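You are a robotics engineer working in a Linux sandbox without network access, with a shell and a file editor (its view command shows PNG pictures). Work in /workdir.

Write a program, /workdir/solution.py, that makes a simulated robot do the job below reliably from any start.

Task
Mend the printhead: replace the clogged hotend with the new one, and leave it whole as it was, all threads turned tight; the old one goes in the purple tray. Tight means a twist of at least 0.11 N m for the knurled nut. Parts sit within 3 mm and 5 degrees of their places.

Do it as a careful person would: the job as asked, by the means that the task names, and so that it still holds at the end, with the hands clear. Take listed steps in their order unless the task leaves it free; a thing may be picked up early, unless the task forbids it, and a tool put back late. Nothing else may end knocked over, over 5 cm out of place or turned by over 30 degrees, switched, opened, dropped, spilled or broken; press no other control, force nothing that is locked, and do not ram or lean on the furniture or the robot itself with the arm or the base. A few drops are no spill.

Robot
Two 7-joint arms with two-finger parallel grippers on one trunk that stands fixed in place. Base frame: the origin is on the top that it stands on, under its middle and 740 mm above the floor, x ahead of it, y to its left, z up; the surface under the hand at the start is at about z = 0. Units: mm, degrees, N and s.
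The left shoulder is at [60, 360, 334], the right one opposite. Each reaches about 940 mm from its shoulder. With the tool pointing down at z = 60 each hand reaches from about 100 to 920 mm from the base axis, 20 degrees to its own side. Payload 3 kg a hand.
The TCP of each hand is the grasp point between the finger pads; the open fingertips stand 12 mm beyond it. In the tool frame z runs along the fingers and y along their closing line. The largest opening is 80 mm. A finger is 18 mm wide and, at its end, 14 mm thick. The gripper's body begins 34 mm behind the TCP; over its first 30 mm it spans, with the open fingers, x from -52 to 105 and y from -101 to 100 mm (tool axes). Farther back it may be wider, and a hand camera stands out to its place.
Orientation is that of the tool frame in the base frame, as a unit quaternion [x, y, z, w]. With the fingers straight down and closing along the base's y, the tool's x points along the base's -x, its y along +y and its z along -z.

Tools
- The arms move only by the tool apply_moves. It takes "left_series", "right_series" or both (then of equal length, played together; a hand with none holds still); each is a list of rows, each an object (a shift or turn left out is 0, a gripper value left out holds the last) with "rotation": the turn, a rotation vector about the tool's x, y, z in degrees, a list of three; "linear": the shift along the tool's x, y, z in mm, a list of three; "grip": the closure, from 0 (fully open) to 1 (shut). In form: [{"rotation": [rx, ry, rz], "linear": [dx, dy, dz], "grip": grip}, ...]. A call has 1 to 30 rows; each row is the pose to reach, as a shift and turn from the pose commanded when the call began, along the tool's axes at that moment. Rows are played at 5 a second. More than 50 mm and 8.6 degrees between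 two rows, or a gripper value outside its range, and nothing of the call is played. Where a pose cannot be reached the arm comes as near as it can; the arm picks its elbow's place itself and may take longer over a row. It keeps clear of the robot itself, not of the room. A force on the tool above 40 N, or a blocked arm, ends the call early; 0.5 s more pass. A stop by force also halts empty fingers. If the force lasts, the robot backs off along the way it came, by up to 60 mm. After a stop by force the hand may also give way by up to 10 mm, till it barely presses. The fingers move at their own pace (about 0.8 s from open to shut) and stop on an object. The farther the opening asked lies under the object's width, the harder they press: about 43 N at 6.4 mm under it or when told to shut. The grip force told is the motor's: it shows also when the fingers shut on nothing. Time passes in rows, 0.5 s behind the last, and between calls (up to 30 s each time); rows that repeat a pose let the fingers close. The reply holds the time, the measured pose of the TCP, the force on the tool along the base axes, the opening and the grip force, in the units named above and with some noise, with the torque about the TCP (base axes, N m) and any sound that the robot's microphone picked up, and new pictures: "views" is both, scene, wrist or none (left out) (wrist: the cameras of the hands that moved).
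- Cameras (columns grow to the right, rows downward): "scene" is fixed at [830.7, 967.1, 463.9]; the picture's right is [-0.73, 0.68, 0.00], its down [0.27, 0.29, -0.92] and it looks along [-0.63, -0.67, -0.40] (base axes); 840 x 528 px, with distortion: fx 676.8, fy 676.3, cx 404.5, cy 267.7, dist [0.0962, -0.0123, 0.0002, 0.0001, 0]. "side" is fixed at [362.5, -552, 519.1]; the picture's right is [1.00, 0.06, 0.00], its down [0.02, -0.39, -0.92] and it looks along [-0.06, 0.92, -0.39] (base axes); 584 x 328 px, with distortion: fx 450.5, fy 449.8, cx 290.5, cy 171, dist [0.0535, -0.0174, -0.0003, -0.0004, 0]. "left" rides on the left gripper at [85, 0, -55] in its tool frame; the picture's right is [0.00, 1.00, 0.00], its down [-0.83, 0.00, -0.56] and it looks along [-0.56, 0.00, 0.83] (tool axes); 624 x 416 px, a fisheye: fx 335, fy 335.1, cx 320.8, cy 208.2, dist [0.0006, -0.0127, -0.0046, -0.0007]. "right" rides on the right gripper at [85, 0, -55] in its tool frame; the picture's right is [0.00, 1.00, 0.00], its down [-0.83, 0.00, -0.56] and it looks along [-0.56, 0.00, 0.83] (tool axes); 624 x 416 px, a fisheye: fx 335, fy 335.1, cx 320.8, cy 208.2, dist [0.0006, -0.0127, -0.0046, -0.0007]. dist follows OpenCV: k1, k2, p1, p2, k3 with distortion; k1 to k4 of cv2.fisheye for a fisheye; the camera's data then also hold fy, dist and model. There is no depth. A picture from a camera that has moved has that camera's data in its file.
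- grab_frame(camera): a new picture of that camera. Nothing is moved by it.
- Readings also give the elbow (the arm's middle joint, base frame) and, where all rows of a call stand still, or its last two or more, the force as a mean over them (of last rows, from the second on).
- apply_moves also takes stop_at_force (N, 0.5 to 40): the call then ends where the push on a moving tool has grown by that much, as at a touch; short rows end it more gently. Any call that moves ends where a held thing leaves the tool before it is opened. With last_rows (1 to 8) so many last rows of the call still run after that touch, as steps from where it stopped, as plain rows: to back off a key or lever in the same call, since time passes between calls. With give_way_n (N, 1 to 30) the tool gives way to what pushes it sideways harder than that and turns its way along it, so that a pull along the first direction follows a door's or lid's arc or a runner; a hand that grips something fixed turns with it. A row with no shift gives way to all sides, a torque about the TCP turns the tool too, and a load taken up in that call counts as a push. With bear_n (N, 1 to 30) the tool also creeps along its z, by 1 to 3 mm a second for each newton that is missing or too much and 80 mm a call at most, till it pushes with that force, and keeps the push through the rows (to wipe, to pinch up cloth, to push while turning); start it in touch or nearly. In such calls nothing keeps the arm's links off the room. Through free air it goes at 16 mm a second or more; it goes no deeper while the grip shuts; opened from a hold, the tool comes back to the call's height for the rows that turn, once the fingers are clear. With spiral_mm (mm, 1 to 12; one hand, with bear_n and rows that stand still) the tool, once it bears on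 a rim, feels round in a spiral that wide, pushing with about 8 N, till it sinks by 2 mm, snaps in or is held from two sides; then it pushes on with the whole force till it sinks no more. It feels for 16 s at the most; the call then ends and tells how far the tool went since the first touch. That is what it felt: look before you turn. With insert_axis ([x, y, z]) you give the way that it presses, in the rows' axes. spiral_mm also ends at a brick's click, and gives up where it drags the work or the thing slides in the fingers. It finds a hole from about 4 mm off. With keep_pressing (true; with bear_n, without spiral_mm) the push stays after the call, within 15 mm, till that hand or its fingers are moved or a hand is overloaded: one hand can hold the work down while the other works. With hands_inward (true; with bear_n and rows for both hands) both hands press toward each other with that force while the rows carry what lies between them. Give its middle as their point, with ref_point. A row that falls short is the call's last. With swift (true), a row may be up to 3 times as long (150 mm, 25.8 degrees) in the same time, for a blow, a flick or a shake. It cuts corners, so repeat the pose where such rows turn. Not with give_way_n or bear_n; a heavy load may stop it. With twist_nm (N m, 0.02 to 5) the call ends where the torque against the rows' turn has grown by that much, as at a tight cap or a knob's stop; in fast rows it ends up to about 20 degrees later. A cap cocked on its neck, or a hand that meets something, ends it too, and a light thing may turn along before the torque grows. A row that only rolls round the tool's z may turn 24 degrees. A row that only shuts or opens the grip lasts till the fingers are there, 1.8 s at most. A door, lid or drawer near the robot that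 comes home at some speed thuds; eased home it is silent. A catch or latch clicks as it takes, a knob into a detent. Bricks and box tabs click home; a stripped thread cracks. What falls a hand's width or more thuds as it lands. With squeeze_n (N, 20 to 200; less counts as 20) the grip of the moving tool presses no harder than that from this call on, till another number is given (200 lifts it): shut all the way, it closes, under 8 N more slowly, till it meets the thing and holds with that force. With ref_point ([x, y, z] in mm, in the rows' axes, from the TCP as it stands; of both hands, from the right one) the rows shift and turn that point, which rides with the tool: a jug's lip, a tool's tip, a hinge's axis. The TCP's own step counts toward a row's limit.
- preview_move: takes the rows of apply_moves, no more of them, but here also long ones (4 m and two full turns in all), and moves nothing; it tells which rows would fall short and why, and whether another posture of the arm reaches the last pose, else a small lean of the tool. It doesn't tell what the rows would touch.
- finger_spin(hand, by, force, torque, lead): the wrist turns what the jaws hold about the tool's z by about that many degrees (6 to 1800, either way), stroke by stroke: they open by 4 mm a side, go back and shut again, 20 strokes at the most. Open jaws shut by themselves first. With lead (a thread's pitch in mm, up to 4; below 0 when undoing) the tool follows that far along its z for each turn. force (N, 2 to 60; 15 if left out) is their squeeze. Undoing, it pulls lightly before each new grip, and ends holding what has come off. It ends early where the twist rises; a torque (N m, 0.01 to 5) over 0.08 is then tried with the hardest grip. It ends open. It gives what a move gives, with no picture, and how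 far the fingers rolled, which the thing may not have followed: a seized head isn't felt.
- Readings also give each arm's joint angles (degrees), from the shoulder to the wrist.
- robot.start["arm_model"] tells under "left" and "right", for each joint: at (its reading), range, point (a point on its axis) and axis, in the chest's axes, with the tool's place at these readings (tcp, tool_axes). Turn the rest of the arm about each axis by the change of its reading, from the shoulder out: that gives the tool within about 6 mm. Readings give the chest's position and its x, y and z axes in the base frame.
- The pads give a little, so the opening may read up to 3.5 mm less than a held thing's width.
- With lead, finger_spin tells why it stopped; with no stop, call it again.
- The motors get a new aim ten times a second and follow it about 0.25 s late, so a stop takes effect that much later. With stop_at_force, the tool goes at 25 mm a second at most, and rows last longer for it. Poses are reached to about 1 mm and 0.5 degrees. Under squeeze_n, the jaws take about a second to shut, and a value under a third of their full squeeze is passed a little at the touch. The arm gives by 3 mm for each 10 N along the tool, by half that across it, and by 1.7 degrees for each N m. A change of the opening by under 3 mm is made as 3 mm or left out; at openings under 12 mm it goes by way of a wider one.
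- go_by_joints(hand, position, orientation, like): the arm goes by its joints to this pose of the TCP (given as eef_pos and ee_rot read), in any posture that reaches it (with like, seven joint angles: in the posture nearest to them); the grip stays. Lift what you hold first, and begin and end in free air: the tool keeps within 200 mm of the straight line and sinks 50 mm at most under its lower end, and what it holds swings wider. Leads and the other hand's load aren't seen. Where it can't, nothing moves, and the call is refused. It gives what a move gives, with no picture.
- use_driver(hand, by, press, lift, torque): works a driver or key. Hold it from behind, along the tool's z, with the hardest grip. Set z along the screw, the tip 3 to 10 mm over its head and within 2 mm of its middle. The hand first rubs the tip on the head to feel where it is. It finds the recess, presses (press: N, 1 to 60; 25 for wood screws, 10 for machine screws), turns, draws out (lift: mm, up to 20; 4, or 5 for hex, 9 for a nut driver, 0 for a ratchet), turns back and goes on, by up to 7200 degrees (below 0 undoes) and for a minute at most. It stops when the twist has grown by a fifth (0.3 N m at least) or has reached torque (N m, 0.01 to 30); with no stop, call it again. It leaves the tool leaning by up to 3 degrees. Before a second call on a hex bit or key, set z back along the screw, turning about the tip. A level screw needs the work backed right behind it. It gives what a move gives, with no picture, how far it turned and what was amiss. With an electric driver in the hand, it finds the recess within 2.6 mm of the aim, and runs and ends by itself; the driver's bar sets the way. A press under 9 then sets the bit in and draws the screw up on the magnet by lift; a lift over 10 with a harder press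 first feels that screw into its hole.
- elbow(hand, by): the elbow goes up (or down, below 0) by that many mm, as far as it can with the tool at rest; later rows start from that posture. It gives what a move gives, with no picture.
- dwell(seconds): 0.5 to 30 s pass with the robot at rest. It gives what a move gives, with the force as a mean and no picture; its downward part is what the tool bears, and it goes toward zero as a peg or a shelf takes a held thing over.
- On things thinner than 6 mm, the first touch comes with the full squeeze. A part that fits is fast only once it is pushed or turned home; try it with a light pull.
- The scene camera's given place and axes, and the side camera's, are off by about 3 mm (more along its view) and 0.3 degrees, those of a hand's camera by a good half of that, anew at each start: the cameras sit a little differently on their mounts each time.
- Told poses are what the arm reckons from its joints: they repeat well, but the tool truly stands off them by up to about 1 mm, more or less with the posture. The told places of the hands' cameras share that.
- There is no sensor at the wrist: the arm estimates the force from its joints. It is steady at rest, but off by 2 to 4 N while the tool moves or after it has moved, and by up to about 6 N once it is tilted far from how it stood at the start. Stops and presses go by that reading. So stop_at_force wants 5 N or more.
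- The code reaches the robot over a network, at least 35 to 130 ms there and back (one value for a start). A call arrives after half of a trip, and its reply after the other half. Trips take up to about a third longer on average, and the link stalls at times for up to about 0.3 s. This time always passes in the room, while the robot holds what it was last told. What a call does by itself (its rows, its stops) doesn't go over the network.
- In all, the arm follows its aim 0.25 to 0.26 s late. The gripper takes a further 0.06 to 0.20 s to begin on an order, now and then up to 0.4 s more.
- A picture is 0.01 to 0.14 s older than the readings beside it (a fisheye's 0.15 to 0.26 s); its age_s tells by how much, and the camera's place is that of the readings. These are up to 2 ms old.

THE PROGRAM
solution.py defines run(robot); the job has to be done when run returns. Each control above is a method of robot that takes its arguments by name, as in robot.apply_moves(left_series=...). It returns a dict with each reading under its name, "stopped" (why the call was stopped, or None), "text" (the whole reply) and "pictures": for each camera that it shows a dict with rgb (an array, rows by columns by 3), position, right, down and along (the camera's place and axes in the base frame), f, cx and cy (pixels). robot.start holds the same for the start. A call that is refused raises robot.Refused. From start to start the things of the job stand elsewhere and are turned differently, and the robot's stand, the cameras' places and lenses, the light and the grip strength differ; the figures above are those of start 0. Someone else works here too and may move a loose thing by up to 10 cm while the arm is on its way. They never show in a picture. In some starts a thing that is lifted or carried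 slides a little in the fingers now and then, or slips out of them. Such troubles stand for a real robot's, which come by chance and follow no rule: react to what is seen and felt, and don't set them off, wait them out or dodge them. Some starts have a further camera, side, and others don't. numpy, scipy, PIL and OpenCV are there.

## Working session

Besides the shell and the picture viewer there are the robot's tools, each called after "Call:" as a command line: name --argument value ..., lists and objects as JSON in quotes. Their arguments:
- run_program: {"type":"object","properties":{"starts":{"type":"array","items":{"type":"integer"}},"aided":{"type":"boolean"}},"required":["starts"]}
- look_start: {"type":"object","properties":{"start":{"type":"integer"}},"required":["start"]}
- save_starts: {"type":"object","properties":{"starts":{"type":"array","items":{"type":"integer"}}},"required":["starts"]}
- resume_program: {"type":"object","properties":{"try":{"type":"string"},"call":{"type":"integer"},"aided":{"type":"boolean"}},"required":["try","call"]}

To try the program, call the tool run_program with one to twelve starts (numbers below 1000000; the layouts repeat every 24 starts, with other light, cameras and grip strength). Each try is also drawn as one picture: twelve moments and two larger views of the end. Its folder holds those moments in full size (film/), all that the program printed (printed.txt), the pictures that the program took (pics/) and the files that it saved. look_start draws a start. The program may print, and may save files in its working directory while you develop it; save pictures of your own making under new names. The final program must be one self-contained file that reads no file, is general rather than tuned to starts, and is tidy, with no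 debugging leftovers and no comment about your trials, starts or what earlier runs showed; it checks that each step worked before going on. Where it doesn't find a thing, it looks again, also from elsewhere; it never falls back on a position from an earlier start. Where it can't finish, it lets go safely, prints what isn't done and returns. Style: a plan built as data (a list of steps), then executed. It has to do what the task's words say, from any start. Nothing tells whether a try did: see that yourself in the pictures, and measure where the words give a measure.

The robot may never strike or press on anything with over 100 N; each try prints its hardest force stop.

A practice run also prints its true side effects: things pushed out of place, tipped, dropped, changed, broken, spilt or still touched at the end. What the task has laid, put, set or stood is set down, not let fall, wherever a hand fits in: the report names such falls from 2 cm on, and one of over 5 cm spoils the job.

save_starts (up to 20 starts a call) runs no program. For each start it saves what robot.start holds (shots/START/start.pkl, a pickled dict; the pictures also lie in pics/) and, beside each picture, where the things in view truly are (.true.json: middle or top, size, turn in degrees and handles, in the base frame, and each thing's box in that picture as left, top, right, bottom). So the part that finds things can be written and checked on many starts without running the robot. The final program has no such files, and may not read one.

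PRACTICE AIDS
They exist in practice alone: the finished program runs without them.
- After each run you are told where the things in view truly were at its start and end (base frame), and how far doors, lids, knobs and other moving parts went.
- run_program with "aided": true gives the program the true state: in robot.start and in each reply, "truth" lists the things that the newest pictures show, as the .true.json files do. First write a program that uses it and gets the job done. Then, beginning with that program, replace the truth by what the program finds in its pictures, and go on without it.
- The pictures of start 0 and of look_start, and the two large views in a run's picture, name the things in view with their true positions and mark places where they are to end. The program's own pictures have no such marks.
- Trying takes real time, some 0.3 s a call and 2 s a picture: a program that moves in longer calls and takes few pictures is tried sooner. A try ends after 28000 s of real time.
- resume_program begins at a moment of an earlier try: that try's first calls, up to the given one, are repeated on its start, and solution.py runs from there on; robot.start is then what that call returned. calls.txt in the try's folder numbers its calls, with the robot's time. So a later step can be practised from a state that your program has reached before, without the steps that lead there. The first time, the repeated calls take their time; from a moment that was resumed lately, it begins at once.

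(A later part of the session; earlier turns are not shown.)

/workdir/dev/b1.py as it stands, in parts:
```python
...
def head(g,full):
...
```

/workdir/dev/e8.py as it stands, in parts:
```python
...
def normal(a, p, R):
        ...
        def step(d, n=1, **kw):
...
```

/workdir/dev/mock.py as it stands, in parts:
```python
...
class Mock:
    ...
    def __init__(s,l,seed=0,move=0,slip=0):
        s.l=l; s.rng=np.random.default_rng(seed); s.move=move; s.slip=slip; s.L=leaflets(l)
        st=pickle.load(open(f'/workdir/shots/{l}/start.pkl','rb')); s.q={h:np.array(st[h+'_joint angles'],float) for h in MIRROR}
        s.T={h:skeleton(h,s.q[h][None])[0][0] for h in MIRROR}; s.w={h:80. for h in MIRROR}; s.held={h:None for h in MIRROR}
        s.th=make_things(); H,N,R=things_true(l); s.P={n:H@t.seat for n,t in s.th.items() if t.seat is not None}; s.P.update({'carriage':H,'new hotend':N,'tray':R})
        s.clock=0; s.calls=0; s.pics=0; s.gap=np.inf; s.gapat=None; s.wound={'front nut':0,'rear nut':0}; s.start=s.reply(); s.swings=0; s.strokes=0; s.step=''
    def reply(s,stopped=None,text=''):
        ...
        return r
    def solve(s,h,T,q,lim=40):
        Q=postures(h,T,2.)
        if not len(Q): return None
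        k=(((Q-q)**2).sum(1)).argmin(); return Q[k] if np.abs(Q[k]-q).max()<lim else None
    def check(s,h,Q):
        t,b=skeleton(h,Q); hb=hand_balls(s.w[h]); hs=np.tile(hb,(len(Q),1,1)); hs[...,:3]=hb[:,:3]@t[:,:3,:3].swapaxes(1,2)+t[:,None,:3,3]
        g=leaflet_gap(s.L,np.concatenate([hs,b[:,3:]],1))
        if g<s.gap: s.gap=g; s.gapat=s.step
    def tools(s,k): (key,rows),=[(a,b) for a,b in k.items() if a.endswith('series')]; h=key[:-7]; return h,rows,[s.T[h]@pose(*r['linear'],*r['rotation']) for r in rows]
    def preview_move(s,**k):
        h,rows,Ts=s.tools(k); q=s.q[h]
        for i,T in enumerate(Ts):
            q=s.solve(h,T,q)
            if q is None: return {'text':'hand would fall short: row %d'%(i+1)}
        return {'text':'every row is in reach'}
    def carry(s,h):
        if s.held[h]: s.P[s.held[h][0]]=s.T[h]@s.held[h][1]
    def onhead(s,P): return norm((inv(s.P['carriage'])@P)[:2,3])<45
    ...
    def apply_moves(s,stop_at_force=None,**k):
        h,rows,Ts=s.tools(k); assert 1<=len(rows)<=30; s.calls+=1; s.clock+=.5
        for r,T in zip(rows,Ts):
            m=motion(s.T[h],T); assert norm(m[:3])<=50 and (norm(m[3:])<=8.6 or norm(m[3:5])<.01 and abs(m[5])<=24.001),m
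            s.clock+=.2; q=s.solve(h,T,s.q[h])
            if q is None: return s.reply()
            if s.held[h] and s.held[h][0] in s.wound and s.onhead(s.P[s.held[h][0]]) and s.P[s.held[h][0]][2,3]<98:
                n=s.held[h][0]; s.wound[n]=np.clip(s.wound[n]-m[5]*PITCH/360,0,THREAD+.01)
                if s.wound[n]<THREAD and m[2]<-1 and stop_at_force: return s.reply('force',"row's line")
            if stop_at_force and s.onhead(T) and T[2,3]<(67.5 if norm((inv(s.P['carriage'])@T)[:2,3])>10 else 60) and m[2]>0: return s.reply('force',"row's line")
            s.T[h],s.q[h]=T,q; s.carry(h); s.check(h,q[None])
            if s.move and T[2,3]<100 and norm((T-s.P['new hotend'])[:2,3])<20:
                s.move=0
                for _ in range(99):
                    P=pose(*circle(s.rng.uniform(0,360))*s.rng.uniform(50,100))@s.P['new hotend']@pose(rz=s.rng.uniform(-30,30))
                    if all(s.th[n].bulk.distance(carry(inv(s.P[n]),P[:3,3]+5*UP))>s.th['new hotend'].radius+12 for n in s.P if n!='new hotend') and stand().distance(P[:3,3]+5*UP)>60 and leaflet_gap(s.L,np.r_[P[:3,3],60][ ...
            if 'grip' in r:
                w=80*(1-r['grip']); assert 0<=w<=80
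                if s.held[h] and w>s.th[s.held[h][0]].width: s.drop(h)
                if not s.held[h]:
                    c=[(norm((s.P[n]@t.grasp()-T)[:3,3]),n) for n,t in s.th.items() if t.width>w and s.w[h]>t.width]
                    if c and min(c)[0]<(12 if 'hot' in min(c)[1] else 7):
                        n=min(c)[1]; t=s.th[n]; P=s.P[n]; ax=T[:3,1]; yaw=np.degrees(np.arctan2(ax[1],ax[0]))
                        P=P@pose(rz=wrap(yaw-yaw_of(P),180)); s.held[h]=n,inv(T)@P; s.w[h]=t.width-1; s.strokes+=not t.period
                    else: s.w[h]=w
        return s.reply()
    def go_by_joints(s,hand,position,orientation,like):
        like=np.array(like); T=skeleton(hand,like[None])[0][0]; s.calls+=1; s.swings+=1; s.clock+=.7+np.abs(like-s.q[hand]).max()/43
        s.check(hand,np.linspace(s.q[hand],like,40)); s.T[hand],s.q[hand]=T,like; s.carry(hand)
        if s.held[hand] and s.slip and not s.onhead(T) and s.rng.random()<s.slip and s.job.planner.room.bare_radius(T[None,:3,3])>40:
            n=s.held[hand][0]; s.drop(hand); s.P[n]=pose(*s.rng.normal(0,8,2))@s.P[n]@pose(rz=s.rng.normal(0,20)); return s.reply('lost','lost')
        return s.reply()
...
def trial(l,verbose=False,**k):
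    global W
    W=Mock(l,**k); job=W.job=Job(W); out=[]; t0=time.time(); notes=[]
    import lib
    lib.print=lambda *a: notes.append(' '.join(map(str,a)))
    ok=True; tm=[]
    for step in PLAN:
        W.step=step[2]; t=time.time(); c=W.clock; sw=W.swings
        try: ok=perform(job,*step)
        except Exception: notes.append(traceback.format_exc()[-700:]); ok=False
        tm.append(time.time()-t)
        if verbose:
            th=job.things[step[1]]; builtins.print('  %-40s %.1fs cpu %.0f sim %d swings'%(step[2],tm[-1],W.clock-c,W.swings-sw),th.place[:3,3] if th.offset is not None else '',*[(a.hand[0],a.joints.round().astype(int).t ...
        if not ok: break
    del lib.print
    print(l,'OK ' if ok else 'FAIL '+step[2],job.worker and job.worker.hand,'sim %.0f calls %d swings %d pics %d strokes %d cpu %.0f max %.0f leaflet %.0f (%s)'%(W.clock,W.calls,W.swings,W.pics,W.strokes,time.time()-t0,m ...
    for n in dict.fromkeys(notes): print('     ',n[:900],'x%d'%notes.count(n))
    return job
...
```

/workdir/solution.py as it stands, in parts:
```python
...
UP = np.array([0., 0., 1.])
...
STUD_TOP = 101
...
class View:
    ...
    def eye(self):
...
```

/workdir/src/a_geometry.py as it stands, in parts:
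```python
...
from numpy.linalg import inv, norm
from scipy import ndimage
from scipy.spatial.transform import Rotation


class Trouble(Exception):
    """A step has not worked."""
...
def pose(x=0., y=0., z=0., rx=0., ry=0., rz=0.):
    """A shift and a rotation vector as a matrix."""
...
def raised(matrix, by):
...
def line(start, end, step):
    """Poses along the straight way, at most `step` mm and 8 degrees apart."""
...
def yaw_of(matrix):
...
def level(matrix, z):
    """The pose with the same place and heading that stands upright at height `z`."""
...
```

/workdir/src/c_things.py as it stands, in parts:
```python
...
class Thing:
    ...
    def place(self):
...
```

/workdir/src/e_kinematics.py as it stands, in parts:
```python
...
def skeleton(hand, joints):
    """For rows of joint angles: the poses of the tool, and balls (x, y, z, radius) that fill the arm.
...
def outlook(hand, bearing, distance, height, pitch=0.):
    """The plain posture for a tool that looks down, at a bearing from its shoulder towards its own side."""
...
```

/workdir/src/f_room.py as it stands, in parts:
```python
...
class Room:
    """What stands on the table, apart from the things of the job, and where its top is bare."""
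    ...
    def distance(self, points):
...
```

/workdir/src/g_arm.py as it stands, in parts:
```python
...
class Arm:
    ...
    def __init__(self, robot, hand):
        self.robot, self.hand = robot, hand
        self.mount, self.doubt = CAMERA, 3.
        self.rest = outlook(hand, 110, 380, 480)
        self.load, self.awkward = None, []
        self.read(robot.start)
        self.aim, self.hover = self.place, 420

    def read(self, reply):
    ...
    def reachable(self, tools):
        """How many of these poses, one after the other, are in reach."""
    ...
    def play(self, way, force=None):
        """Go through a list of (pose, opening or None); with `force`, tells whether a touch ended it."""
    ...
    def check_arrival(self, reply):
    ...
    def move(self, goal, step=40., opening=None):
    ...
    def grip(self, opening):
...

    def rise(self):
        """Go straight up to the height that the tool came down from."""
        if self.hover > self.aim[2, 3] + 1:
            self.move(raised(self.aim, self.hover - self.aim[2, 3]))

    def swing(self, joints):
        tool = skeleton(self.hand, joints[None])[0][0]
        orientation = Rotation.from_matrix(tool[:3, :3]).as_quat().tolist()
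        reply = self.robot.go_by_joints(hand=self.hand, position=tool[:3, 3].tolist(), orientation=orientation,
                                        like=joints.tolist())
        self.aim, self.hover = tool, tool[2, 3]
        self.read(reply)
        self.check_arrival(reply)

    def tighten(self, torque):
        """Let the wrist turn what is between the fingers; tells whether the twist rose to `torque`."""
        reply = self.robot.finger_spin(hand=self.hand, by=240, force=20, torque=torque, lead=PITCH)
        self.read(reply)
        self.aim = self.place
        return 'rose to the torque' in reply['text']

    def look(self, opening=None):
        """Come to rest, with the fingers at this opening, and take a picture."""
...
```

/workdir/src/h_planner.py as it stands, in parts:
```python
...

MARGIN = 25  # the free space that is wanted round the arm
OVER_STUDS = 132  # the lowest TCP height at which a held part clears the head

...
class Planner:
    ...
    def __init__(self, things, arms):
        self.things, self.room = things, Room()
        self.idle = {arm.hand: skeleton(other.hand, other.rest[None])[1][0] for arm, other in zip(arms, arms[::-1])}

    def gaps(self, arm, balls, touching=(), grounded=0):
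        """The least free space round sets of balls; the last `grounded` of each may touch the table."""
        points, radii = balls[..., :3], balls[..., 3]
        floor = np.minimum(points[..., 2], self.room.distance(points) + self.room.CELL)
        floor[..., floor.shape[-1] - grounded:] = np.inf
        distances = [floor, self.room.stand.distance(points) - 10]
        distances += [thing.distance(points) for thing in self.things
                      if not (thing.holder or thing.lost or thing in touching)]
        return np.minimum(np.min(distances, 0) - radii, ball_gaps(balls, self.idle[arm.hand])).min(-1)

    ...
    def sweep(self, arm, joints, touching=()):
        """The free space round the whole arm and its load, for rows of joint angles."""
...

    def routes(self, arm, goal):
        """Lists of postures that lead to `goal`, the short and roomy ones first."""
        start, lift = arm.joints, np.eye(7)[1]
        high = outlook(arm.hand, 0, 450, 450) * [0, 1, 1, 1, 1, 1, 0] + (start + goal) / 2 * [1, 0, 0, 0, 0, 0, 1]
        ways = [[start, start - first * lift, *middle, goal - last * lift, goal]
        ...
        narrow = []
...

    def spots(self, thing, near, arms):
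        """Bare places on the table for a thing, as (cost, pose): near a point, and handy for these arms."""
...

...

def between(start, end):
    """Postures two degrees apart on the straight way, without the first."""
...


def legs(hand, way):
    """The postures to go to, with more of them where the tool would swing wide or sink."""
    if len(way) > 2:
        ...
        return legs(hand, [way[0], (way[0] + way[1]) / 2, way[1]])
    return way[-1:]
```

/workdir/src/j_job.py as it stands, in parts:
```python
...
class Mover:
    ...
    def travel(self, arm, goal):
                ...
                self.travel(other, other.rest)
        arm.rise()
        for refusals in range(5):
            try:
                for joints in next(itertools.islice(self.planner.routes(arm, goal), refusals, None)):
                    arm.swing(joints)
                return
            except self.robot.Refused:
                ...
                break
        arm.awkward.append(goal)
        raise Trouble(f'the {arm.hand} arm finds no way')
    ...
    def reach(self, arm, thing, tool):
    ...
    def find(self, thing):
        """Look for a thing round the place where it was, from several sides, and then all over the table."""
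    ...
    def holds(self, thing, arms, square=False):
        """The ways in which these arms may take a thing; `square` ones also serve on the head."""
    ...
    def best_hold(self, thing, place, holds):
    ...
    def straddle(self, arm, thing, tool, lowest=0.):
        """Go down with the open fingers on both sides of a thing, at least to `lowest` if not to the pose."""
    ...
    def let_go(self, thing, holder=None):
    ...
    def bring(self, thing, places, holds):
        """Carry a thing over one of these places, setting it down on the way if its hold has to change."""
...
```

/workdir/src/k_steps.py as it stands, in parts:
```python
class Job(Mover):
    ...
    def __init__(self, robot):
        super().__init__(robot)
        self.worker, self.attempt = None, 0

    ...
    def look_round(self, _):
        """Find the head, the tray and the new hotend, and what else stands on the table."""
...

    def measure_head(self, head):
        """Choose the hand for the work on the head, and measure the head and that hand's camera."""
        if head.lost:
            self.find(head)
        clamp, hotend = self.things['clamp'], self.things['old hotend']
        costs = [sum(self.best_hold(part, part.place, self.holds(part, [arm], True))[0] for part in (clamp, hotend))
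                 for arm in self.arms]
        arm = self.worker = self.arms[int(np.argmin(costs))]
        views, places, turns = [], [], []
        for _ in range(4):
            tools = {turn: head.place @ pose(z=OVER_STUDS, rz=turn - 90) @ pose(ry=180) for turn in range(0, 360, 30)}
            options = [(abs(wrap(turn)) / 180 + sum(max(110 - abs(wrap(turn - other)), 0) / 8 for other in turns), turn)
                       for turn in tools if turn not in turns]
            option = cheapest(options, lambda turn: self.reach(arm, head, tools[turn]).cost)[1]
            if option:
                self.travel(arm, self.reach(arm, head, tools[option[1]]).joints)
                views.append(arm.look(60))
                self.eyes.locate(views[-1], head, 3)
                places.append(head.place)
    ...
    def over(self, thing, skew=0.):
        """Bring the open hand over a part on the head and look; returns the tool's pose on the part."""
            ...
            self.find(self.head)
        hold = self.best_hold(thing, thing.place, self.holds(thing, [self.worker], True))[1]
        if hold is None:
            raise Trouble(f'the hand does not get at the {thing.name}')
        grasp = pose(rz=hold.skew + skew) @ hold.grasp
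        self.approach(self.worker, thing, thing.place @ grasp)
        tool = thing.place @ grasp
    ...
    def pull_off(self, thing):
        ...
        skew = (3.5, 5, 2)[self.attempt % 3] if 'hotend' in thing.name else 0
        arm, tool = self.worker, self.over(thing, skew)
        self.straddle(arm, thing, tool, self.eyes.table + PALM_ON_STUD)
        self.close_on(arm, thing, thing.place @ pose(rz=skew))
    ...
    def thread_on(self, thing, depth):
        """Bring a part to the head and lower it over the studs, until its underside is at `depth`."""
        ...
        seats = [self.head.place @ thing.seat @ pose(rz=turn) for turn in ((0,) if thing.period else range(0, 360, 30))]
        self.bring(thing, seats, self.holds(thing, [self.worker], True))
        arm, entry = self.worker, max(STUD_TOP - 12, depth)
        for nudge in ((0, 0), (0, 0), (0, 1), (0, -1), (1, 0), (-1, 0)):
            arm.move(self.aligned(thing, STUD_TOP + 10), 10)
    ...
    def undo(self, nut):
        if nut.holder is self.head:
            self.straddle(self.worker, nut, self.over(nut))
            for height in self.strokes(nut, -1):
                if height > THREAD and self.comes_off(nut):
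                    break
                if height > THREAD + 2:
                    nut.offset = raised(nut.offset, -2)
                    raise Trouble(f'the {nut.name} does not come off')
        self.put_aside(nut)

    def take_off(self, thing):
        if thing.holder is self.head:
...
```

```bash
cd /workdir; python3 - <<'E'
p='src/h_planner.py'; s=open(p).read()
a=s.index("    def routes(self, arm, goal):"); b=s.index("    def spots(self")
s=s[:a]+'''    def waypoints(self, arm, goal):
        """Postures that a way may lead through: drawn back from both ends, high up, and some at random."""
        ends, axes = np.array([arm.joints, goal]), np.eye(7)
        back = [-lift * axes[1] - stretch * axes[3] for lift in (0, 10, 22, 45) for stretch in (0, 12, 30)][1:]
        own = axes[0] + axes[6]
        high = [outlook(arm.hand, 0, 450, 450) * (1 - own) + own * end for end in (*ends, ends.mean(0))]
        high += [end * (1 - axes[1] - axes[3]) + 70 * axes[3] - 10 * axes[1] for end in ends]
        scatter = self.random.normal(size=(60, 1, 7)) * np.linspace(4, 35, 60)[:, None, None]
        joints = np.vstack([*(ends + np.array(back)[:, None]), high, *(ends + scatter)])
        joints = joints[((joints > LOWEST + 4) & (joints < HIGHEST - 4)).all(1)]
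        return np.r_[ends, joints[self.sweep(arm, joints) > NARROW]]

    def route(self, arm, goal):
        """A short and roomy way to a posture, as a list of postures; None if there is none."""
        nodes = self.waypoints(arm, goal)
        end_gaps = self.sweep(arm, nodes[:2])
        costs, tested = np.abs(nodes[:, None] - nodes).max(2) + 40, set()
        for start, end in arm.refused:
            costs[np.ix_(np.abs(nodes - start).max(1) < 8, np.abs(nodes - end).max(1) < 8)] = np.inf
        while len(tested) < 400:
            before, path = csgraph.dijkstra(costs, indices=0, return_predecessors=True)[1], [1]
            while path[0] > 0:
                path.insert(0, before[path[0]])
            if path[0] < 0:
                break
            untested = [edge for edge in zip(path, path[1:]) if edge not in tested]
            if not untested:
                return legs(arm.hand, nodes[path])
            for edge in untested:
                joints = np.linspace(*nodes[list(edge)], int((costs[edge] - 40) / 2) + 2)
                gaps = self.sweep(arm, joints)
                wanted = np.minimum((end_gaps + np.abs(joints[:, None] - nodes[:2]).max(2)).min(1), MARGIN)
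                lack = max((wanted - gaps).max() - 3, 0)
                costs[edge] += 12 * lack if (gaps > np.minimum(wanted - 3, NARROW)).all() else np.inf
                tested.add(edge)
        return None

'''+s[b:]
a=s.index("def between(start, end):"); b=s.index("def legs(")
s=s[:a]+s[b:]
s=s.replace("    return way[-1:]\n","    return [way[-1]]\n")
s=s.replace("MARGIN = 25  # the free space that is wanted round the arm\n","MARGIN, NARROW = 25, 8  # the free space that is wanted round the arm, and the least that will do\n")
s=s.replace("self.things, self.room = things, Room()","self.things, self.room, self.random = things, Room(), np.random.default_rng(0)")
open(p,'w').write(s)
p='src/a_geometry.py'; s=open(p).read()
s=s.replace("from scipy import ndimage\n","from scipy import ndimage\nfrom scipy.sparse import csgraph\n")
open(p,'w').write(s)
p='src/j_job.py'; s=open(p).read()
a=s.index("        arm.rise()\n        for refusals"); b=s.index("        arm.awkward.append(goal)")
s=s[:a]+'''        arm.rise()
        for _ in range(4):
            way = self.planner.route(arm, goal)
            if way and all(arm.swing(joints) for joints in way):
                return
'''+s[b:]
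open(p,'w').write(s)
p='src/g_arm.py'; s=open(p).read()
s=s.replace("self.load, self.awkward = None, []","self.load, self.awkward, self.refused = None, [], []")
a=s.index("    def rise(self):"); b=s.index("    def tighten(")
s=s[:a]+'''    def rise(self):
        """Go straight up to the height that the tool came down from, as far as that is in reach."""
        if self.hover > self.aim[2, 3] + 1:
            way = line(self.aim, raised(self.aim, self.hover - self.aim[2, 3]), 25)
            self.play([(tool, None) for tool in way[:self.reachable(way)]])

    def swing(self, joints):
        """Go to a posture by the joints; tells whether the robot would do so."""
        tool = skeleton(self.hand, joints[None])[0][0]
        orientation = Rotation.from_matrix(tool[:3, :3]).as_quat().tolist()
        try:
            reply = self.robot.go_by_joints(hand=self.hand, position=tool[:3, 3].tolist(), orientation=orientation,
                                            like=joints.tolist())
        except self.robot.Refused:
            self.refused.append((self.joints, joints))
            return False
        self.aim, self.hover = tool, tool[2, 3]
        self.read(reply)
        self.check_arrival(reply)
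        return True

'''+s[b:]
open(p,'w').write(s)
p='dev/mock.py'; s=open(p).read()
a=s.index("    def solve(s,h,T,q,lim=40):"); b=s.index("    def check(s,h,Q):")
s=s[:a]+'''    def solve(s,h,T,q,lim=40):
        q0=q; q=q.copy(); Wt=np.array([1,1,1,4,4,4.])
        for it in range(14):
            Ts=skeleton(h,q+np.r_[np.zeros((1,7)),np.eye(7)*.01])[0]; S=inv(Ts[0])@np.r_[Ts[1:],T[None]]
            M=np.c_[S[:,:3,3],Rotation.from_matrix(S[:,:3,:3]).as_rotvec(degrees=True)]*Wt; J=M[:7].T/.01; e=M[7]
            if it>1 and norm(e)<.02: break
            pull=np.clip((s.home[h]-q)*[0,0,.5,0,0,0,0],-6,6) if it==0 else np.zeros(7)
            w=np.ones(7)
            for _ in range(3):
                Jw=J*w; d=w*(pull+Jw.T@np.linalg.solve(Jw@Jw.T+.01*np.eye(6),e-Jw@pull)); out=(q+d<LOWEST)|(q+d>HIGHEST)
                if not out.any(): break
                w[out]*=.02
            q=np.clip(q+d*min(1,15/(np.abs(d).max()+1e-9)),LOWEST,HIGHEST)
        return q if norm(e)<1 and np.abs(q-q0).max()<lim else None
'''+s[b:]
s=s.replace("s.clock=0; s.calls=0;","s.home=dict(s.q); s.clock=0; s.calls=0;")
s=s.replace("s.T[hand],s.q[hand]=T,like; s.carry(hand)","s.T[hand],s.q[hand]=T,like; s.home[hand]=like; s.carry(hand)")
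s=s.replace("else 'FAIL '+step[2],","else 'FAIL '+step[2],")
open(p,'w').write(s)
E
cd dev; cat > all.sh <<'E'
#!/bin/bash
# usage: all.sh "layouts A" "layouts B" [opts]
cd /workdir/dev; A=$1; B=$2; shift 2
export OMP_NUM_THREADS=1 OPENBLAS_NUM_THREADS=1
python3 -u mock.py $A "$@" > /tmp/a.txt 2>&1 &
python3 -u mock.py $B "$@" > /tmp/b.txt 2>&1; wait; cat /tmp/a.txt /tmp/b.txt
E
chmod +x all.sh; ./all.sh "0 2 7 11 6" "12 15 16 18 19 20"
```

```text
0 OK  left sim 812 calls 448 swings 122 pics 56 strokes 42 cpu 158 max 57 leaflet 27 (put in the new hotend)
      Trying to put the clogged hotend in the purple tray: the left arm fell short x1
      Trying to put in the new hotend: the left arm finds no way x1
      Trying to put on the neck clamp: the left hand does not get down to the clamp x3
2 FAIL undo the front nut right sim 48 calls 31 swings 19 pics 10 strokes 0 cpu 7 max 5 leaflet 26 (measure the head)
      Trying to undo the front nut: the hand does not get at the front nut x6
7 OK  left sim 823 calls 456 swings 133 pics 55 strokes 42 cpu 140 max 42 leaflet 14 (put the clogged hotend in the purple tray)
      Trying to put the clogged hotend in the purple tray: the left arm fell short x1
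      Trying to put in the new hotend: the left arm finds no way x1
      Trying to put in the new hotend: the left hand does not get down to the new hotend x2
      Trying to put on the neck clamp: the left hand does not get down to the clamp x2
11 OK  left sim 744 calls 405 swings 95 pics 53 strokes 42 cpu 95 max 53 leaflet 2 (put the clogged hotend in the purple tray)
      Trying to put the clogged hotend in the purple tray: the left arm finds no way x1
      Trying to put the clogged hotend in the purple tray: the left arm fell short x1
6 OK  right sim 719 calls 391 swings 81 pics 53 strokes 42 cpu 56 max 14 leaflet 4 (put on the fan)
12 FAIL undo the rear nut right sim 118 calls 55 swings 21 pics 12 strokes 9 cpu 14 max 7 leaflet 45 (undo the front nut)
      Trying to undo the rear nut: the hand does not get at the rear nut x6
15 OK  right sim 649 calls 350 swings 51 pics 52 strokes 42 cpu 47 max 6 leaflet 99 (put on the cooling duct)
16 OK  right sim 671 calls 359 swings 62 pics 51 strokes 42 cpu 45 max 7 leaflet 11 (take off the cooling duct)
18 OK  left sim 795 calls 420 swings 110 pics 53 strokes 42 cpu 80 max 25 leaflet 21 (put the clogged hotend in the purple tray)
19 OK  left sim 825 calls 441 swings 116 pics 56 strokes 42 cpu 85 max 18 leaflet 16 (put in the new hotend)
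      Trying to put the clogged hotend in the purple tray: the left arm fell short x1
20 OK  left sim 706 calls 388 swings 78 pics 53 strokes 42 cpu 48 max 12 leaflet inf (None)
      Trying to put the clogged hotend in the purple tray: the left arm fell short x1
```

```bash
cd /workdir/dev; cat > p1.py <<'E'
from mock import *
import mock
for b,d,h in ((110,380,480),(130,480,500),(140,520,480),(150,560,450)): print(b,d,h,outlook('left',b,d,h).round(),skeleton('left',outlook('left',b,d,h)[None])[1][0][3])
for l in map(int,sys.argv[1:]):
    W=mock.W=Mock(l); job=W.job=Job(W); job.look_round(None); H=job.head.place; print(l,H[:2,3],yaw_of(H))
    for rest in ((110,380,480),(140,520,480),(160,520,480)):
        for a in job.arms: a.rest=outlook(a.hand,*rest)
        job.planner.idle={arm.hand: skeleton(other.hand, other.rest[None])[1][0] for arm, other in zip(job.arms, job.arms[::-1])}
        for a in job.arms:
            print('   ',rest,a.hand,' '.join('%s %.1f'%(n[:5],job.best_hold(t,t.place,job.holds(t,[a],True))[0]) for n,t in job.things.items() if t.holder and n not in('fan','shroud')))
E
python3 p1.py 2 12 0 6 16 20 11
```

```text
110 380 480 [-110.  -32.    0.  128.    0.   84.    0.] [ 93.71 267.39 645.37  80.  ]
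130 480 500 [-130.  -14.   -0.  110.   -0.   85.    0.] [ 58.72 361.52 660.59  80.  ]
140 520 480 [-140.   -8.   -0.  105.   -0.   82.    0.] [ 29.13 385.91 658.1   80.  ]
150 560 450 [-150.   -1.   -0.  102.    0.   79.    0.] [ -8.66 399.64 650.82  80.  ]
2 [230. 304.] -149.99999999999997
    (110, 380, 480) left old h inf clamp 10.5 duct inf grill inf rear  4.7 front inf
    (110, 380, 480) right old h 0.9 clamp 0.3 duct inf grill 0.9 rear  0.3 front inf
    (140, 520, 480) left old h inf clamp 10.5 duct inf grill inf rear  4.7 front inf
    (140, 520, 480) right old h 0.2 clamp 0.3 duct 1.9 grill 0.2 rear  0.3 front 0.4
    (160, 520, 480) left old h inf clamp 10.5 duct inf grill inf rear  4.7 front inf
    (160, 520, 480) right old h 0.2 clamp 0.3 duct 2.0 grill 0.2 rear  0.3 front 1.0
12 [302. 400.] -109.99999999999999
    (110, 380, 480) left old h 5.4 clamp 5.7 duct 4.6 grill 5.3 rear  6.1 front 4.4
    (110, 380, 480) right old h 1.5 clamp 0.5 duct 5.0 grill 1.6 rear  inf front 1.9
    (140, 520, 480) left old h 5.4 clamp 5.7 duct 4.6 grill 5.3 rear  6.1 front 4.4
    (140, 520, 480) right old h 0.3 clamp 0.2 duct 0.8 grill 0.3 rear  inf front 0.3
    (160, 520, 480) left old h 5.4 clamp 5.7 duct 4.6 grill 5.3 rear  6.1 front 4.4
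    (160, 520, 480) right old h 0.3 clamp 0.2 duct 0.4 grill 0.3 rear  inf front 0.3
0 [326. 502.] -69.99999999999999
    (110, 380, 480) left old h 3.3 clamp 2.8 duct 6.3 grill 3.3 rear  2.3 front 6.3
    (110, 380, 480) right old h inf clamp inf duct inf grill inf rear  inf front inf
    (140, 520, 480) left old h 3.3 clamp 2.8 duct 6.3 grill 3.3 rear  2.3 front 6.3
    (140, 520, 480) right old h inf clamp inf duct inf grill inf rear  inf front inf
    (160, 520, 480) left old h 3.3 clamp 2.8 duct 6.3 grill 3.3 rear  2.3 front 6.3
    (160, 520, 480) right old h inf clamp inf duct inf grill inf rear  inf front inf
6 [272. 292.] -140.0
    (110, 380, 480) left old h 4.9 clamp 5.3 duct 7.8 grill 4.5 rear  5.5 front 7.2
    (110, 380, 480) right old h 0.2 clamp 0.2 duct 0.3 grill 0.2 rear  0.2 front 0.3
    (140, 520, 480) left old h 4.9 clamp 5.3 duct 7.8 grill 4.5 rear  5.5 front 7.2
    (140, 520, 480) right old h 0.2 clamp 0.2 duct 0.3 grill 0.2 rear  0.2 front 0.3
    (160, 520, 480) left old h 4.9 clamp 5.3 duct 7.8 grill 4.5 rear  5.5 front 7.2
    (160, 520, 480) right old h 0.2 clamp 0.2 duct 0.3 grill 0.2 rear  0.2 front 0.3
16 [254. 226.] -90.00000000000001
    (110, 380, 480) left old h 4.8 clamp 5.5 duct 5.2 grill 4.8 rear  5.1 front 4.8
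    (110, 380, 480) right old h 0.3 clamp 0.3 duct 0.4 grill 0.3 rear  0.2 front 0.3
    (140, 520, 480) left old h 4.8 clamp 5.5 duct 5.2 grill 4.8 rear  5.1 front 4.8
    (140, 520, 480) right old h 0.3 clamp 0.3 duct 0.4 grill 0.3 rear  0.2 front 0.3
    (160, 520, 480) left old h 4.8 clamp 5.5 duct 5.2 grill 4.8 rear  5.1 front 4.8
    (160, 520, 480) right old h 0.3 clamp 0.3 duct 0.4 grill 0.3 rear  0.2 front 0.3
20 [188. -68.] 160.0
    (110, 380, 480) left old h 2.9 clamp 2.0 duct 1.6 grill 2.2 rear  0.8 front 1.3
    (110, 380, 480) right old h 3.1 clamp 3.6 duct 0.7 grill 2.6 rear  3.1 front 1.0
    (140, 520, 480) left old h 2.9 clamp 2.0 duct 1.6 grill 2.2 rear  0.8 front 1.3
    (140, 520, 480) right old h 3.1 clamp 3.6 duct 0.7 grill 2.6 rear  3.1 front 1.0
    (160, 520, 480) left old h 2.9 clamp 2.0 duct 1.6 grill 2.2 rear  0.8 front 1.3
    (160, 520, 480) right old h 3.1 clamp 3.6 duct 0.7 grill 2.6 rear  3.1 front 1.0
11 [308. 550.] -140.0
    (110, 380, 480) left old h 3.1 clamp 2.9 duct 2.8 grill 2.6 rear  1.2 front 5.2
    (110, 380, 480) right old h inf clamp inf duct inf grill inf rear  inf front inf
    (140, 520, 480) left old h 3.1 clamp 2.9 duct 2.8 grill 2.6 rear  1.2 front 5.2
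    (140, 520, 480) right old h inf clamp inf duct inf grill inf rear  inf front inf
    (160, 520, 480) left old h 3.1 clamp 2.9 duct 2.8 grill 2.6 rear  1.2 front 5.2
    (160, 520, 480) right old h inf clamp inf duct inf grill inf rear  inf front inf
```

```bash
cd /workdir; python3 - <<'E'
p='src/g_arm.py'; s=open(p).read()
s=s.replace("outlook(hand, 110, 380, 480)","outlook(hand, 140, 490, 490)")
open(p,'w').write(s)
p='src/h_planner.py'; s=open(p).read()
s=s.replace("floor = np.minimum(points[..., 2], self.room.distance(points) + self.room.CELL)","floor = np.minimum(points[..., 2], self.room.distance(points) + np.interp(points[..., 2], (60, 130), (12, -6)))")
open(p,'w').write(s)
p='src/k_steps.py'; s=open(p).read()
a=s.index("    def measure_head(self, head):"); b=s.index("        views, places, turns = [], [], []")
s=s[:a]+'''    def measure_head(self, head):
        """Choose the hands for the work on the head, and measure the head with their cameras."""
        if head.lost:
            self.find(head)
        costs = np.array([[self.best_hold(part, part.place, self.holds(part, [arm], True))[0]
                           for part in self.things.values() if part.holder is head] for arm in self.arms])
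        team = min([0, 1], [0], [1], key=lambda team: costs[team].min(0).sum() + 15 * len(team))
        self.team = [self.arms[k] for k in team]
        for arm in self.team:
            self.calibrate(arm)

    def calibrate(self, arm):
        """Look at the head with the hand rolled in different ways."""
        head = self.head
'''+s[b:]
s=s.replace("self.worker, self.attempt = None, 0","self.team, self.worker, self.attempt = [], None, 0")
s=s.replace('''        hold = self.best_hold(thing, thing.place, self.holds(thing, [self.worker], True))[1]
        if hold is None:
            raise Trouble(f'the hand does not get at the {thing.name}')
        grasp = pose(rz=hold.skew + skew) @ hold.grasp
''','''        hold = self.best_hold(thing, thing.place, self.holds(thing, self.team, True))[1]
        if hold is None:
            raise Trouble(f'no hand gets at the {thing.name}')
        self.worker, grasp = hold.arm, pose(rz=hold.skew + skew) @ hold.grasp
''')
s=s.replace("        arm, tool = self.worker, self.over(thing, skew)\n","        tool, arm = self.over(thing, skew), self.worker\n")
s=s.replace('''        self.bring(thing, seats, self.holds(thing, [self.worker], True))
        arm, entry = self.worker, max(STUD_TOP - 12, depth)
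''','''        self.bring(thing, seats, self.holds(thing, self.team, True))
        arm = self.worker = thing.holder
        entry = max(STUD_TOP - 12, depth)
''')
s=s.replace('''            self.straddle(self.worker, nut, self.over(nut))
''','''            tool = self.over(nut)
            self.straddle(self.worker, nut, tool)
''')
s=s.replace('''        arm = self.worker
        if nut.holder is not self.head:
            self.thread_on(nut, nut.seat[2, 3] + THREAD)
            self.let_go(nut, self.head)
            nut.offset = raised(nut.seat, THREAD)
            tool = level(arm.aim, 0) @ pose(ry=180)
            arm.move(pose(*(nut.place - tool)[:3, 3] + nut.grip[1] * UP) @ tool)
        else:
            self.straddle(arm, nut, self.over(nut))
        caught = False
''','''        if nut.holder is self.head:
            tool = self.over(nut)
            self.straddle(self.worker, nut, tool)
        else:
            self.thread_on(nut, nut.seat[2, 3] + THREAD)
            self.let_go(nut, self.head)
            nut.offset = raised(nut.seat, THREAD)
            tool = level(self.worker.aim, 0) @ pose(ry=180)
            self.worker.move(pose(*(nut.place - tool)[:3, 3] + nut.grip[1] * UP) @ tool)
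        arm, caught = self.worker, False
''')
open(p,'w').write(s)
p='dev/mock.py'; s=open(p).read()
s=s.replace("job.worker and job.worker.hand","[a.hand for a in job.team]")
s=s.replace("            if q is None: return s.reply()\n","            if q is None:\n                if '-v' in sys.argv: builtins.print('      short',h,s.q[h].round(),s.T[h][:3,3],'->',T[:3,3],m,[f.name for f in traceback.extract_stack()[-6:-1]])\n                return s.reply()\n")
s=s.replace("            if q is None: return {'text'","            if q is None and '-v' in sys.argv: builtins.print('      preview short',h,s.q[h].round(),s.T[h][:3,3],'->',T[:3,3],Ts[-1][:3,3],[f.name for f in traceback.extract_stack()[-6:-1]])\n            if q is None: return {'text'")
open(p,'w').write(s)
E
cd dev; ./all.sh "0 2" "12 20 11" -v
```

```text
  find the things                          6.9s cpu 34 sim 15 swings [326. 502.   0.] ('r', [55, 7, 0, 93, 0, 119, 0])
  measure the head                         3.7s cpu 29 sim 12 swings [327.59 505.4    0.  ] ('l', [34, -66, -79, 166, -74, 69, -139])
  undo the front nut                       6.5s cpu 69 sim 5 swings [423.23 361.16   0.  ] ('l', [22, 12, -16, 160, 23, 9, -50])
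  undo the rear nut                        6.7s cpu 65 sim 2 swings [423.23 673.83   0.  ] ('l', [-48, 22, 6, 140, -7, 18, 76])
  take off the grille                      3.5s cpu 26 sim 4 swings [543.76 529.4    0.  ] ('l', [-16, 25, -3, 134, 4, 21, -181])
  take off the fan                         3.6s cpu 24 sim 4 swings [519.76 409.32   0.  ] ('l', [-24, 21, 15, 143, -17, 18, -62])
  take off the shroud                      3.6s cpu 25 sim 4 swings [495.37 625.24   0.  ] ('l', [-39, 25, 7, 134, -8, 21, -140])
  take off the cooling duct                4.5s cpu 29 sim 4 swings [327.55 649.39   0.  ] ('l', [-30, 12, -14, 156, 13, 12, -126])
  take off the neck clamp                  9.7s cpu 29 sim 6 swings [471.7 745.4   0. ] ('l', [-37, 29, -6, 123, 6, 28, -162])
      short left [  73.   14.   -6.  164. -138.   -2. -116.] [ 80.97 165.7   31.  ] -> [ 80.97 165.7   69.  ] [ -0.   0. -38.   0.  -0.  -0.] ['trial', 'perform', 'discard', 'move', 'play']
  put the clogged hotend in the purple tray 61.4s cpu 64 sim 19 swings [ 80.82 166.13   3.5 ] ('r', [39, 36, 45, 128, -48, 34, 78])
  put in the new hotend                    129.0s cpu 71 sim 18 swings [328.18 505.66  34.  ] ('l', [-82, 18, 62, 144, 149, -32, 28])
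  put on the neck clamp                    1.6s cpu 26 sim 3 swings [346.32 512.44  45.  ] ('l', [-32, -11, 5, 170, 3, 21, -9])
  put on the cooling duct                  1.4s cpu 27 sim 4 swings [308.97 497.98  45.  ] ('l', [35, 19, -75, 149, -143, -31, -50])
  put on the shroud                        1.5s cpu 27 sim 4 swings [327.62 505.25  59.  ] ('l', [36, -56, -85, 167, -76, 58, -139])
  put on the fan                           1.1s cpu 26 sim 4 swings [327.7  505.41  69.  ] ('l', [36, -56, -85, 166, -76, 58, -139])
  put on the grille                        1.1s cpu 24 sim 4 swings [327.35 505.43  84.  ] ('l', [37, -57, -85, 166, -76, 59, -138])
  turn the rear nut tight                  5.2s cpu 101 sim 3 swings [338.83 530.95  92.  ] ('l', [-25, -11, -8, 169, -4, 21, -170])
  turn the front nut tight                 6.7s cpu 104 sim 5 swings [316.11 479.39  92.  ] ('l', [-91, 21, 77, 150, 140, -32, -162])
  take the hands away                      0.3s cpu 7 sim 3 swings [327.48 505.37   0.  ]
0 OK  ['left'] sim 809 calls 448 swings 123 pics 56 strokes 42 cpu 258 max 129 leaflet 29 (find the things)
      Trying to put the clogged hotend in the purple tray: the left arm fell short x1
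      Trying to put in the new hotend: the left arm finds no way x2
  find the things                          7.9s cpu 34 sim 15 swings [230. 304.   0.] ('r', [55, 7, 0, 93, 0, 119, 0])
  measure the head                         4.0s cpu 18 sim 7 swings [227.56 305.17   0.  ] ('r', [45, 42, 38, 93, -30, 55, -184])
  undo the front nut                       6.6s cpu 89 sim 6 swings [131.73 185.32   0.  ] ('r', [92, 29, -9, 126, 10, 25, -78])
  undo the rear nut                        4.7s cpu 65 sim 2 swings [323.46 137.69   0.  ] ('r', [59, 30, 3, 123, -3, 26, -183])
  take off the grille                      1.6s cpu 22 sim 2 swings [347.6   41.01   0.  ] ('r', [64, 23, -8, 137, 10, 20, -80])
  take off the fan                         2.2s cpu 22 sim 3 swings [563.67  89.19   0.  ] ('r', [39, 44, 3, 96, -3, 39, -83])
  take off the shroud                      3.4s cpu 23 sim 3 swings [419.56 -78.66   0.  ] ('r', [39, 19, 0, 145, 0, 16, -89])
  take off the cooling duct                1.7s cpu 24 sim 3 swings [ 299.66 -102.72    0.  ] ('r', [50, 8, -2, 163, 2, 9, -81])
  take off the neck clamp                  2.4s cpu 23 sim 3 swings [611.56  -6.89   0.  ] ('r', [32, 40, 1, 102, -1, 38, -94])
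  put the clogged hotend in the purple tray 3.1s cpu 24 sim 3 swings [189.78  25.13   3.5 ] ('r', [14, 20, 49, 151, -45, 21, -46])
  put in the new hotend                    2.6s cpu 30 sim 4 swings [227.99 304.92  34.  ] ('r', [109, 47, -41, 93, 36, 54, 108])
  put on the neck clamp                    2.3s cpu 28 sim 4 swings [239.52 288.89  45.  ] ('r', [78, 36, -4, 98, 3, 46, -54])
  put on the cooling duct                  1.2s cpu 24 sim 2 swings [215.7 320.9  45. ] ('r', [76, 41, 2, 90, -1, 49, -49])
  put on the shroud                        1.2s cpu 24 sim 3 swings [227.73 305.    59.  ] ('r', [71, 38, 5, 95, -4, 47, -49])
  put on the fan                           2.0s cpu 24 sim 4 swings [227.48 305.31  69.  ] ('r', [72, 38, 5, 94, -4, 47, -49])
  put on the grille                        1.1s cpu 21 sim 2 swings [227.4 305.2  84. ] ('r', [72, 38, 5, 95, -4, 47, -49])
  turn the rear nut tight                  4.5s cpu 99 sim 2 swings [255.76 301.33  92.  ] ('r', [87, 40, -16, 93, 14, 49, 71])
  turn the front nut tight                 4.3s cpu 123 sim 3 swings [199.94 309.17  92.  ] ('r', [82, 38, -5, 95, 4, 47, -39])
  take the hands away                      0.4s cpu 10 sim 5 swings [227.49 304.9    0.  ]
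2 OK  ['right'] sim 728 calls 414 swings 76 pics 52 strokes 81 cpu 57 max 8 leaflet 24 (undo the rear nut)
  find the things                          6.7s cpu 35 sim 15 swings [302. 400.   0.] ('r', [55, 7, 0, 93, 0, 119, 0])
  measure the head                         6.6s cpu 66 sim 26 swings [303.93 399.62   0.  ] ('r', [76, 64, -8, 45, 7, 72, 86])
  undo the front nut                       4.7s cpu 63 sim 2 swings [232.01 255.76   0.  ] ('r', [78, 39, -3, 106, 4, 35, -125])
  undo the rear nut                        8.3s cpu 85 sim 12 swings [424.13 519.72   0.  ] ('l', [-27, 14, 2, 155, -3, 11, -61])
  take off the grille                      2.8s cpu 33 sim 9 swings [231.83  87.76   0.  ] ('r', [59, 22, 8, 140, -10, 19, -88])
  take off the fan                         1.0s cpu 24 sim 3 swings [256.02 183.77   0.  ] ('r', [71, 32, -1, 120, 1, 28, -49])
  take off the shroud                      3.0s cpu 25 sim 3 swings [183.97 -32.43   0.  ] ('r', [72, 10, -2, 163, 3, 7, -97])
  take off the cooling duct                6.4s cpu 26 sim 3 swings [ 424.26 -104.36    0.  ] ('r', [48, 17, -10, 147, 11, 16, -182])
  take off the neck clamp                  7.5s cpu 28 sim 5 swings [ 303.99 -104.61    0.  ] ('r', [40, 8, 5, 163, -5, 9, -114])
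  put the clogged hotend in the purple tray 3.2s cpu 27 sim 4 swings [ 80.97 166.36   3.5 ] ('r', [39, 35, 46, 128, -46, 35, -11])
  put in the new hotend                    10.2s cpu 18 sim 8 swings [179.81 437.76   0.  ] ('l', [-73, 19, 55, 163, 144, -26, 38])
12 FAIL put in the new hotend ['left', 'right'] sim 429 calls 238 swings 90 pics 32 strokes 18 cpu 60 max 10 leaflet 26 (take off the fan)
      Trying to put in the new hotend: no hand gets at the new hotend x6
  find the things                          7.4s cpu 32 sim 13 swings [188. -68.   0.] ('r', [55, 7, 0, 93, 0, 119, 0])
  measure the head                         5.1s cpu 33 sim 14 swings [185.02 -69.05   0.  ] ('l', [80, 5, -6, 148, 1, 27, -184])
  undo the front nut                       6.1s cpu 64 sim 2 swings [ 281.09 -188.8     0.  ] ('l', [68, 33, 0, 117, 0, 29, 81])
  undo the rear nut                        7.0s cpu 65 sim 2 swings [ 353.66 -116.99    0.  ] ('l', [56, 30, 2, 124, -2, 26, 67])
  take off the grille                      3.4s cpu 21 sim 2 swings [280.91  50.82   0.  ] ('l', [78, 14, -18, 157, 24, 11, -70])
  take off the fan                         3.1s cpu 20 sim 2 swings [ 328.98 -285.08    0.  ] ('l', [66, 48, 1, 89, -2, 43, 6])
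  take off the shroud                      3.0s cpu 22 sim 2 swings [329.16 147.05   0.  ] ('l', [37, 10, 1, 165, -1, 6, -68])
  take off the cooling duct                2.5s cpu 23 sim 3 swings [329.17 -45.14   0.  ] ('l', [40, 22, 14, 139, -14, 21, -86])
  take off the neck clamp                  3.0s cpu 22 sim 2 swings [ 232.97 -237.09    0.  ] ('l', [76, 36, -2, 110, 2, 34, -35])
      short left [ 74.  15.   7. 163. 136.  -3.  34.] [146.72 180.12  31.  ] -> [146.72 180.12  69.  ] [  0.   0. -38.   0.   0.  -0.] ['trial', 'perform', 'discard', 'move', 'play']
  put the clogged hotend in the purple tray 21.1s cpu 57 sim 12 swings [146.82 179.86   3.5 ] ('r', [80, 27, 0, 127, 0, 26, -154])
  put in the new hotend                    1.3s cpu 39 sim 11 swings [185.01 -69.4   34.  ] ('l', [81, 6, -7, 148, 2, 26, -34])
  put on the neck clamp                    1.1s cpu 22 sim 2 swings [179.03 -88.29  45.  ] ('l', [89, 8, -13, 145, 4, 27, -35])
  put on the cooling duct                  1.2s cpu 24 sim 3 swings [191.08 -49.79  45.  ] ('l', [104, 4, -31, 151, 5, 25, -38])
  put on the shroud                        1.2s cpu 23 sim 2 swings [184.86 -69.03  59.  ] ('l', [80, 6, -6, 148, 1, 26, -34])
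  put on the fan                           0.9s cpu 22 sim 2 swings [185.03 -68.7   69.  ] ('l', [80, 6, -6, 148, 1, 26, -34])
  put on the grille                        1.0s cpu 20 sim 2 swings [184.82 -69.11  84.  ] ('l', [97, 7, -23, 148, 6, 26, -37])
  turn the rear nut tight                  4.3s cpu 99 sim 2 swings [198.24 -94.06  92.  ] ('l', [65, 10, 8, 143, -3, 28, -164])
  turn the front nut tight                 4.1s cpu 99 sim 2 swings [171.67 -44.1   92.  ] ('l', [116, 3, -40, 153, 5, 25, -162])
  take the hands away                      0.1s cpu 10 sim 4 swings [184.94 -69.08   0.  ]
20 OK  ['left'] sim 715 calls 394 swings 84 pics 53 strokes 42 cpu 77 max 21 leaflet inf (None)
      Trying to put the clogged hotend in the purple tray: the left arm fell short x1
  find the things                          7.3s cpu 34 sim 15 swings [308. 550.   0.] ('r', [55, 7, 0, 93, 0, 119, 0])
  measure the head                         3.7s cpu 24 sim 10 swings [310.57 548.39   0.  ] ('l', [27, -62, -79, 165, -72, 66, -159])
  undo the front nut                       6.7s cpu 62 sim 2 swings [454.4  620.59   0.  ] ('l', [-27, 21, -5, 141, 6, 18, 32])
  undo the rear nut                        3.3s cpu 65 sim 2 swings [382.79 693.12   0.  ] ('l', [-44, 20, -2, 143, 2, 17, 65])
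  take off the grille                      5.0s cpu 21 sim 2 swings [526.44 524.28   0.  ] ('l', [-22, 23, 3, 137, -3, 20, 68])
  take off the fan                         5.2s cpu 23 sim 2 swings [406.81 380.39   0.  ] ('l', [-6, 10, 2, 164, -3, 6, 83])
  take off the shroud                      1.9s cpu 23 sim 2 swings [478.75 716.2    0.  ] ('l', [-46, 29, 5, 126, -6, 25, 3])
  take off the cooling duct                3.5s cpu 23 sim 2 swings [550.74 620.46   0.  ] ('l', [-25, 28, -3, 125, 3, 27, 55])
  take off the neck clamp                  10.1s cpu 30 sim 7 swings [502.59 428.37   0.  ] ('l', [0, 17, -7, 146, 7, 17, 71])
      short left [ 94.  15.   6. 164. 138.  -2.  72.] [ 80.97 165.7   31.  ] -> [ 80.97 165.7   69.  ] [ -0.   0. -38.   0.   0.   0.] ['trial', 'perform', 'discard', 'move', 'play']
  put the clogged hotend in the purple tray 99.3s cpu 68 sim 20 swings [ 80.82 166.13   3.5 ] ('r', [39, 36, 45, 128, -47, 34, 18])
  put in the new hotend                    6.8s cpu 43 sim 13 swings [310.86 548.19  34.  ] ('l', [77, 50, -96, 165, 73, 53, 45])
  put on the neck clamp                    4.3s cpu 30 sim 6 swings [323.45 532.88  45.  ] ('l', [78, 68, -92, 164, 82, 70, 45])
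  put on the cooling duct                  4.2s cpu 30 sim 6 swings [297.72 563.96  45.  ] ('l', [72, 53, -95, 165, 74, 56, 40])
  put on the shroud                        2.6s cpu 27 sim 4 swings [310.47 548.27  59.  ] ('l', [-95, -28, 72, 168, 54, 34, 57])
  put on the fan                           1.1s cpu 24 sim 2 swings [310.28 548.58  69.  ] ('l', [-94, -28, 72, 168, 53, 33, 57])
  put on the grille                        1.1s cpu 22 sim 2 swings [310.52 548.18  84.  ] ('l', [-96, -29, 74, 168, 55, 35, 56])
  turn the rear nut tight                  5.1s cpu 98 sim 2 swings [338.75 545.85  92.  ] ('l', [-31, -9, -3, 168, -1, 21, -173])
  turn the front nut tight                 5.1s cpu 102 sim 3 swings [282.38 550.78  92.  ] ('l', [-92, -30, 68, 171, 55, 34, -157])
  take the hands away                      0.1s cpu 6 sim 2 swings [310.56 548.3    0.  ]
11 OK  ['left'] sim 755 calls 414 swings 104 pics 53 strokes 42 cpu 177 max 99 leaflet 25 (put in the new hotend)
      Trying to put the clogged hotend in the purple tray: the left arm finds no way x1
      Trying to put the clogged hotend in the purple tray: the left arm fell short x1
```

```bash
cd /workdir/dev; cat > p2.py <<'E'
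from mock import *
import mock
for l in map(int,sys.argv[1:]):
    W=mock.W=Mock(l); job=W.job=Job(W); job.look_round(None); t=job.things['new hotend']; t.put(W.P['new hotend']); job.head.put(W.P['carriage']); H=t.place
    d=H[:2,3]-[60,360]
    print(l,H[:2,3],round(yaw_of(H)),'r %.0f bearing %.0f'%(norm(d),np.degrees(np.arctan2(d[1],d[0]))),'head',job.head.place[:2,3],round(yaw_of(job.head.place)))
    out=[]
    for h in job.holds(t,job.arms):
        tool=H@pose(rz=h.skew)@h.grasp; r=job.reach(h.arm,t,tool)
        if r.joints is not None: out.append((h.cost+r.cost,h.arm.hand,h.skew,round(np.degrees(np.arccos(-tool[2,2]))),round(r.cost,1),r.joints.round().astype(int).tolist()))
    print('   ',len(out))
    for o in sorted(out)[:4]: print('    %.1f'%o[0],*o[1:])
E
python3 p2.py 12 0 2 6 7 11 16 17 19 20 18 3
```

```text
12 [179.94 437.91] -57 r 143 bearing 33 head [303.93 399.62] -106
    0
0 [222.88 352.41] 117 r 163 bearing -3 head [327.59 505.4 ] -69
    30
    2.3 right 0 0 1.4 [58, 47, 25, 79, -21, 59, -119]
    2.9 right 0 15 0.5 [69, 52, 8, 64, 5, 74, -134]
    4.2 right -20 0 1.3 [58, 47, 25, 79, -21, 59, -99]
    4.4 right 20 15 0.9 [59, 59, 30, 56, -18, 82, 36]
2 [ 48.96 184.36] -16 r 176 bearing -94 head [227.56 305.17] -143/workdir/dev/p2.py:10: RuntimeWarning: invalid value encountered in arccos
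  if r.joints is not None: out.append((h.cost+r.cost,h.arm.hand,h.skew,round(np.degrees(np.arccos(-tool[2,2]))),round(r.cost,1),r.joints.round().astype(int).tolist()))
Traceback (most recent call last):
  File "/workdir/dev/p2.py", line 10, in <module>
    if r.joints is not None: out.append((h.cost+r.cost,h.arm.hand,h.skew,round(np.degrees(np.arccos(-tool[2,2]))),round(r.cost,1),r.joints.round().astype(int).tolist()))
                                                                         ~~~~~^^^^^^^^^^^^^^^^^^^^^^^^^^^^^^^^^^^
ValueError: cannot convert float NaN to integer
```

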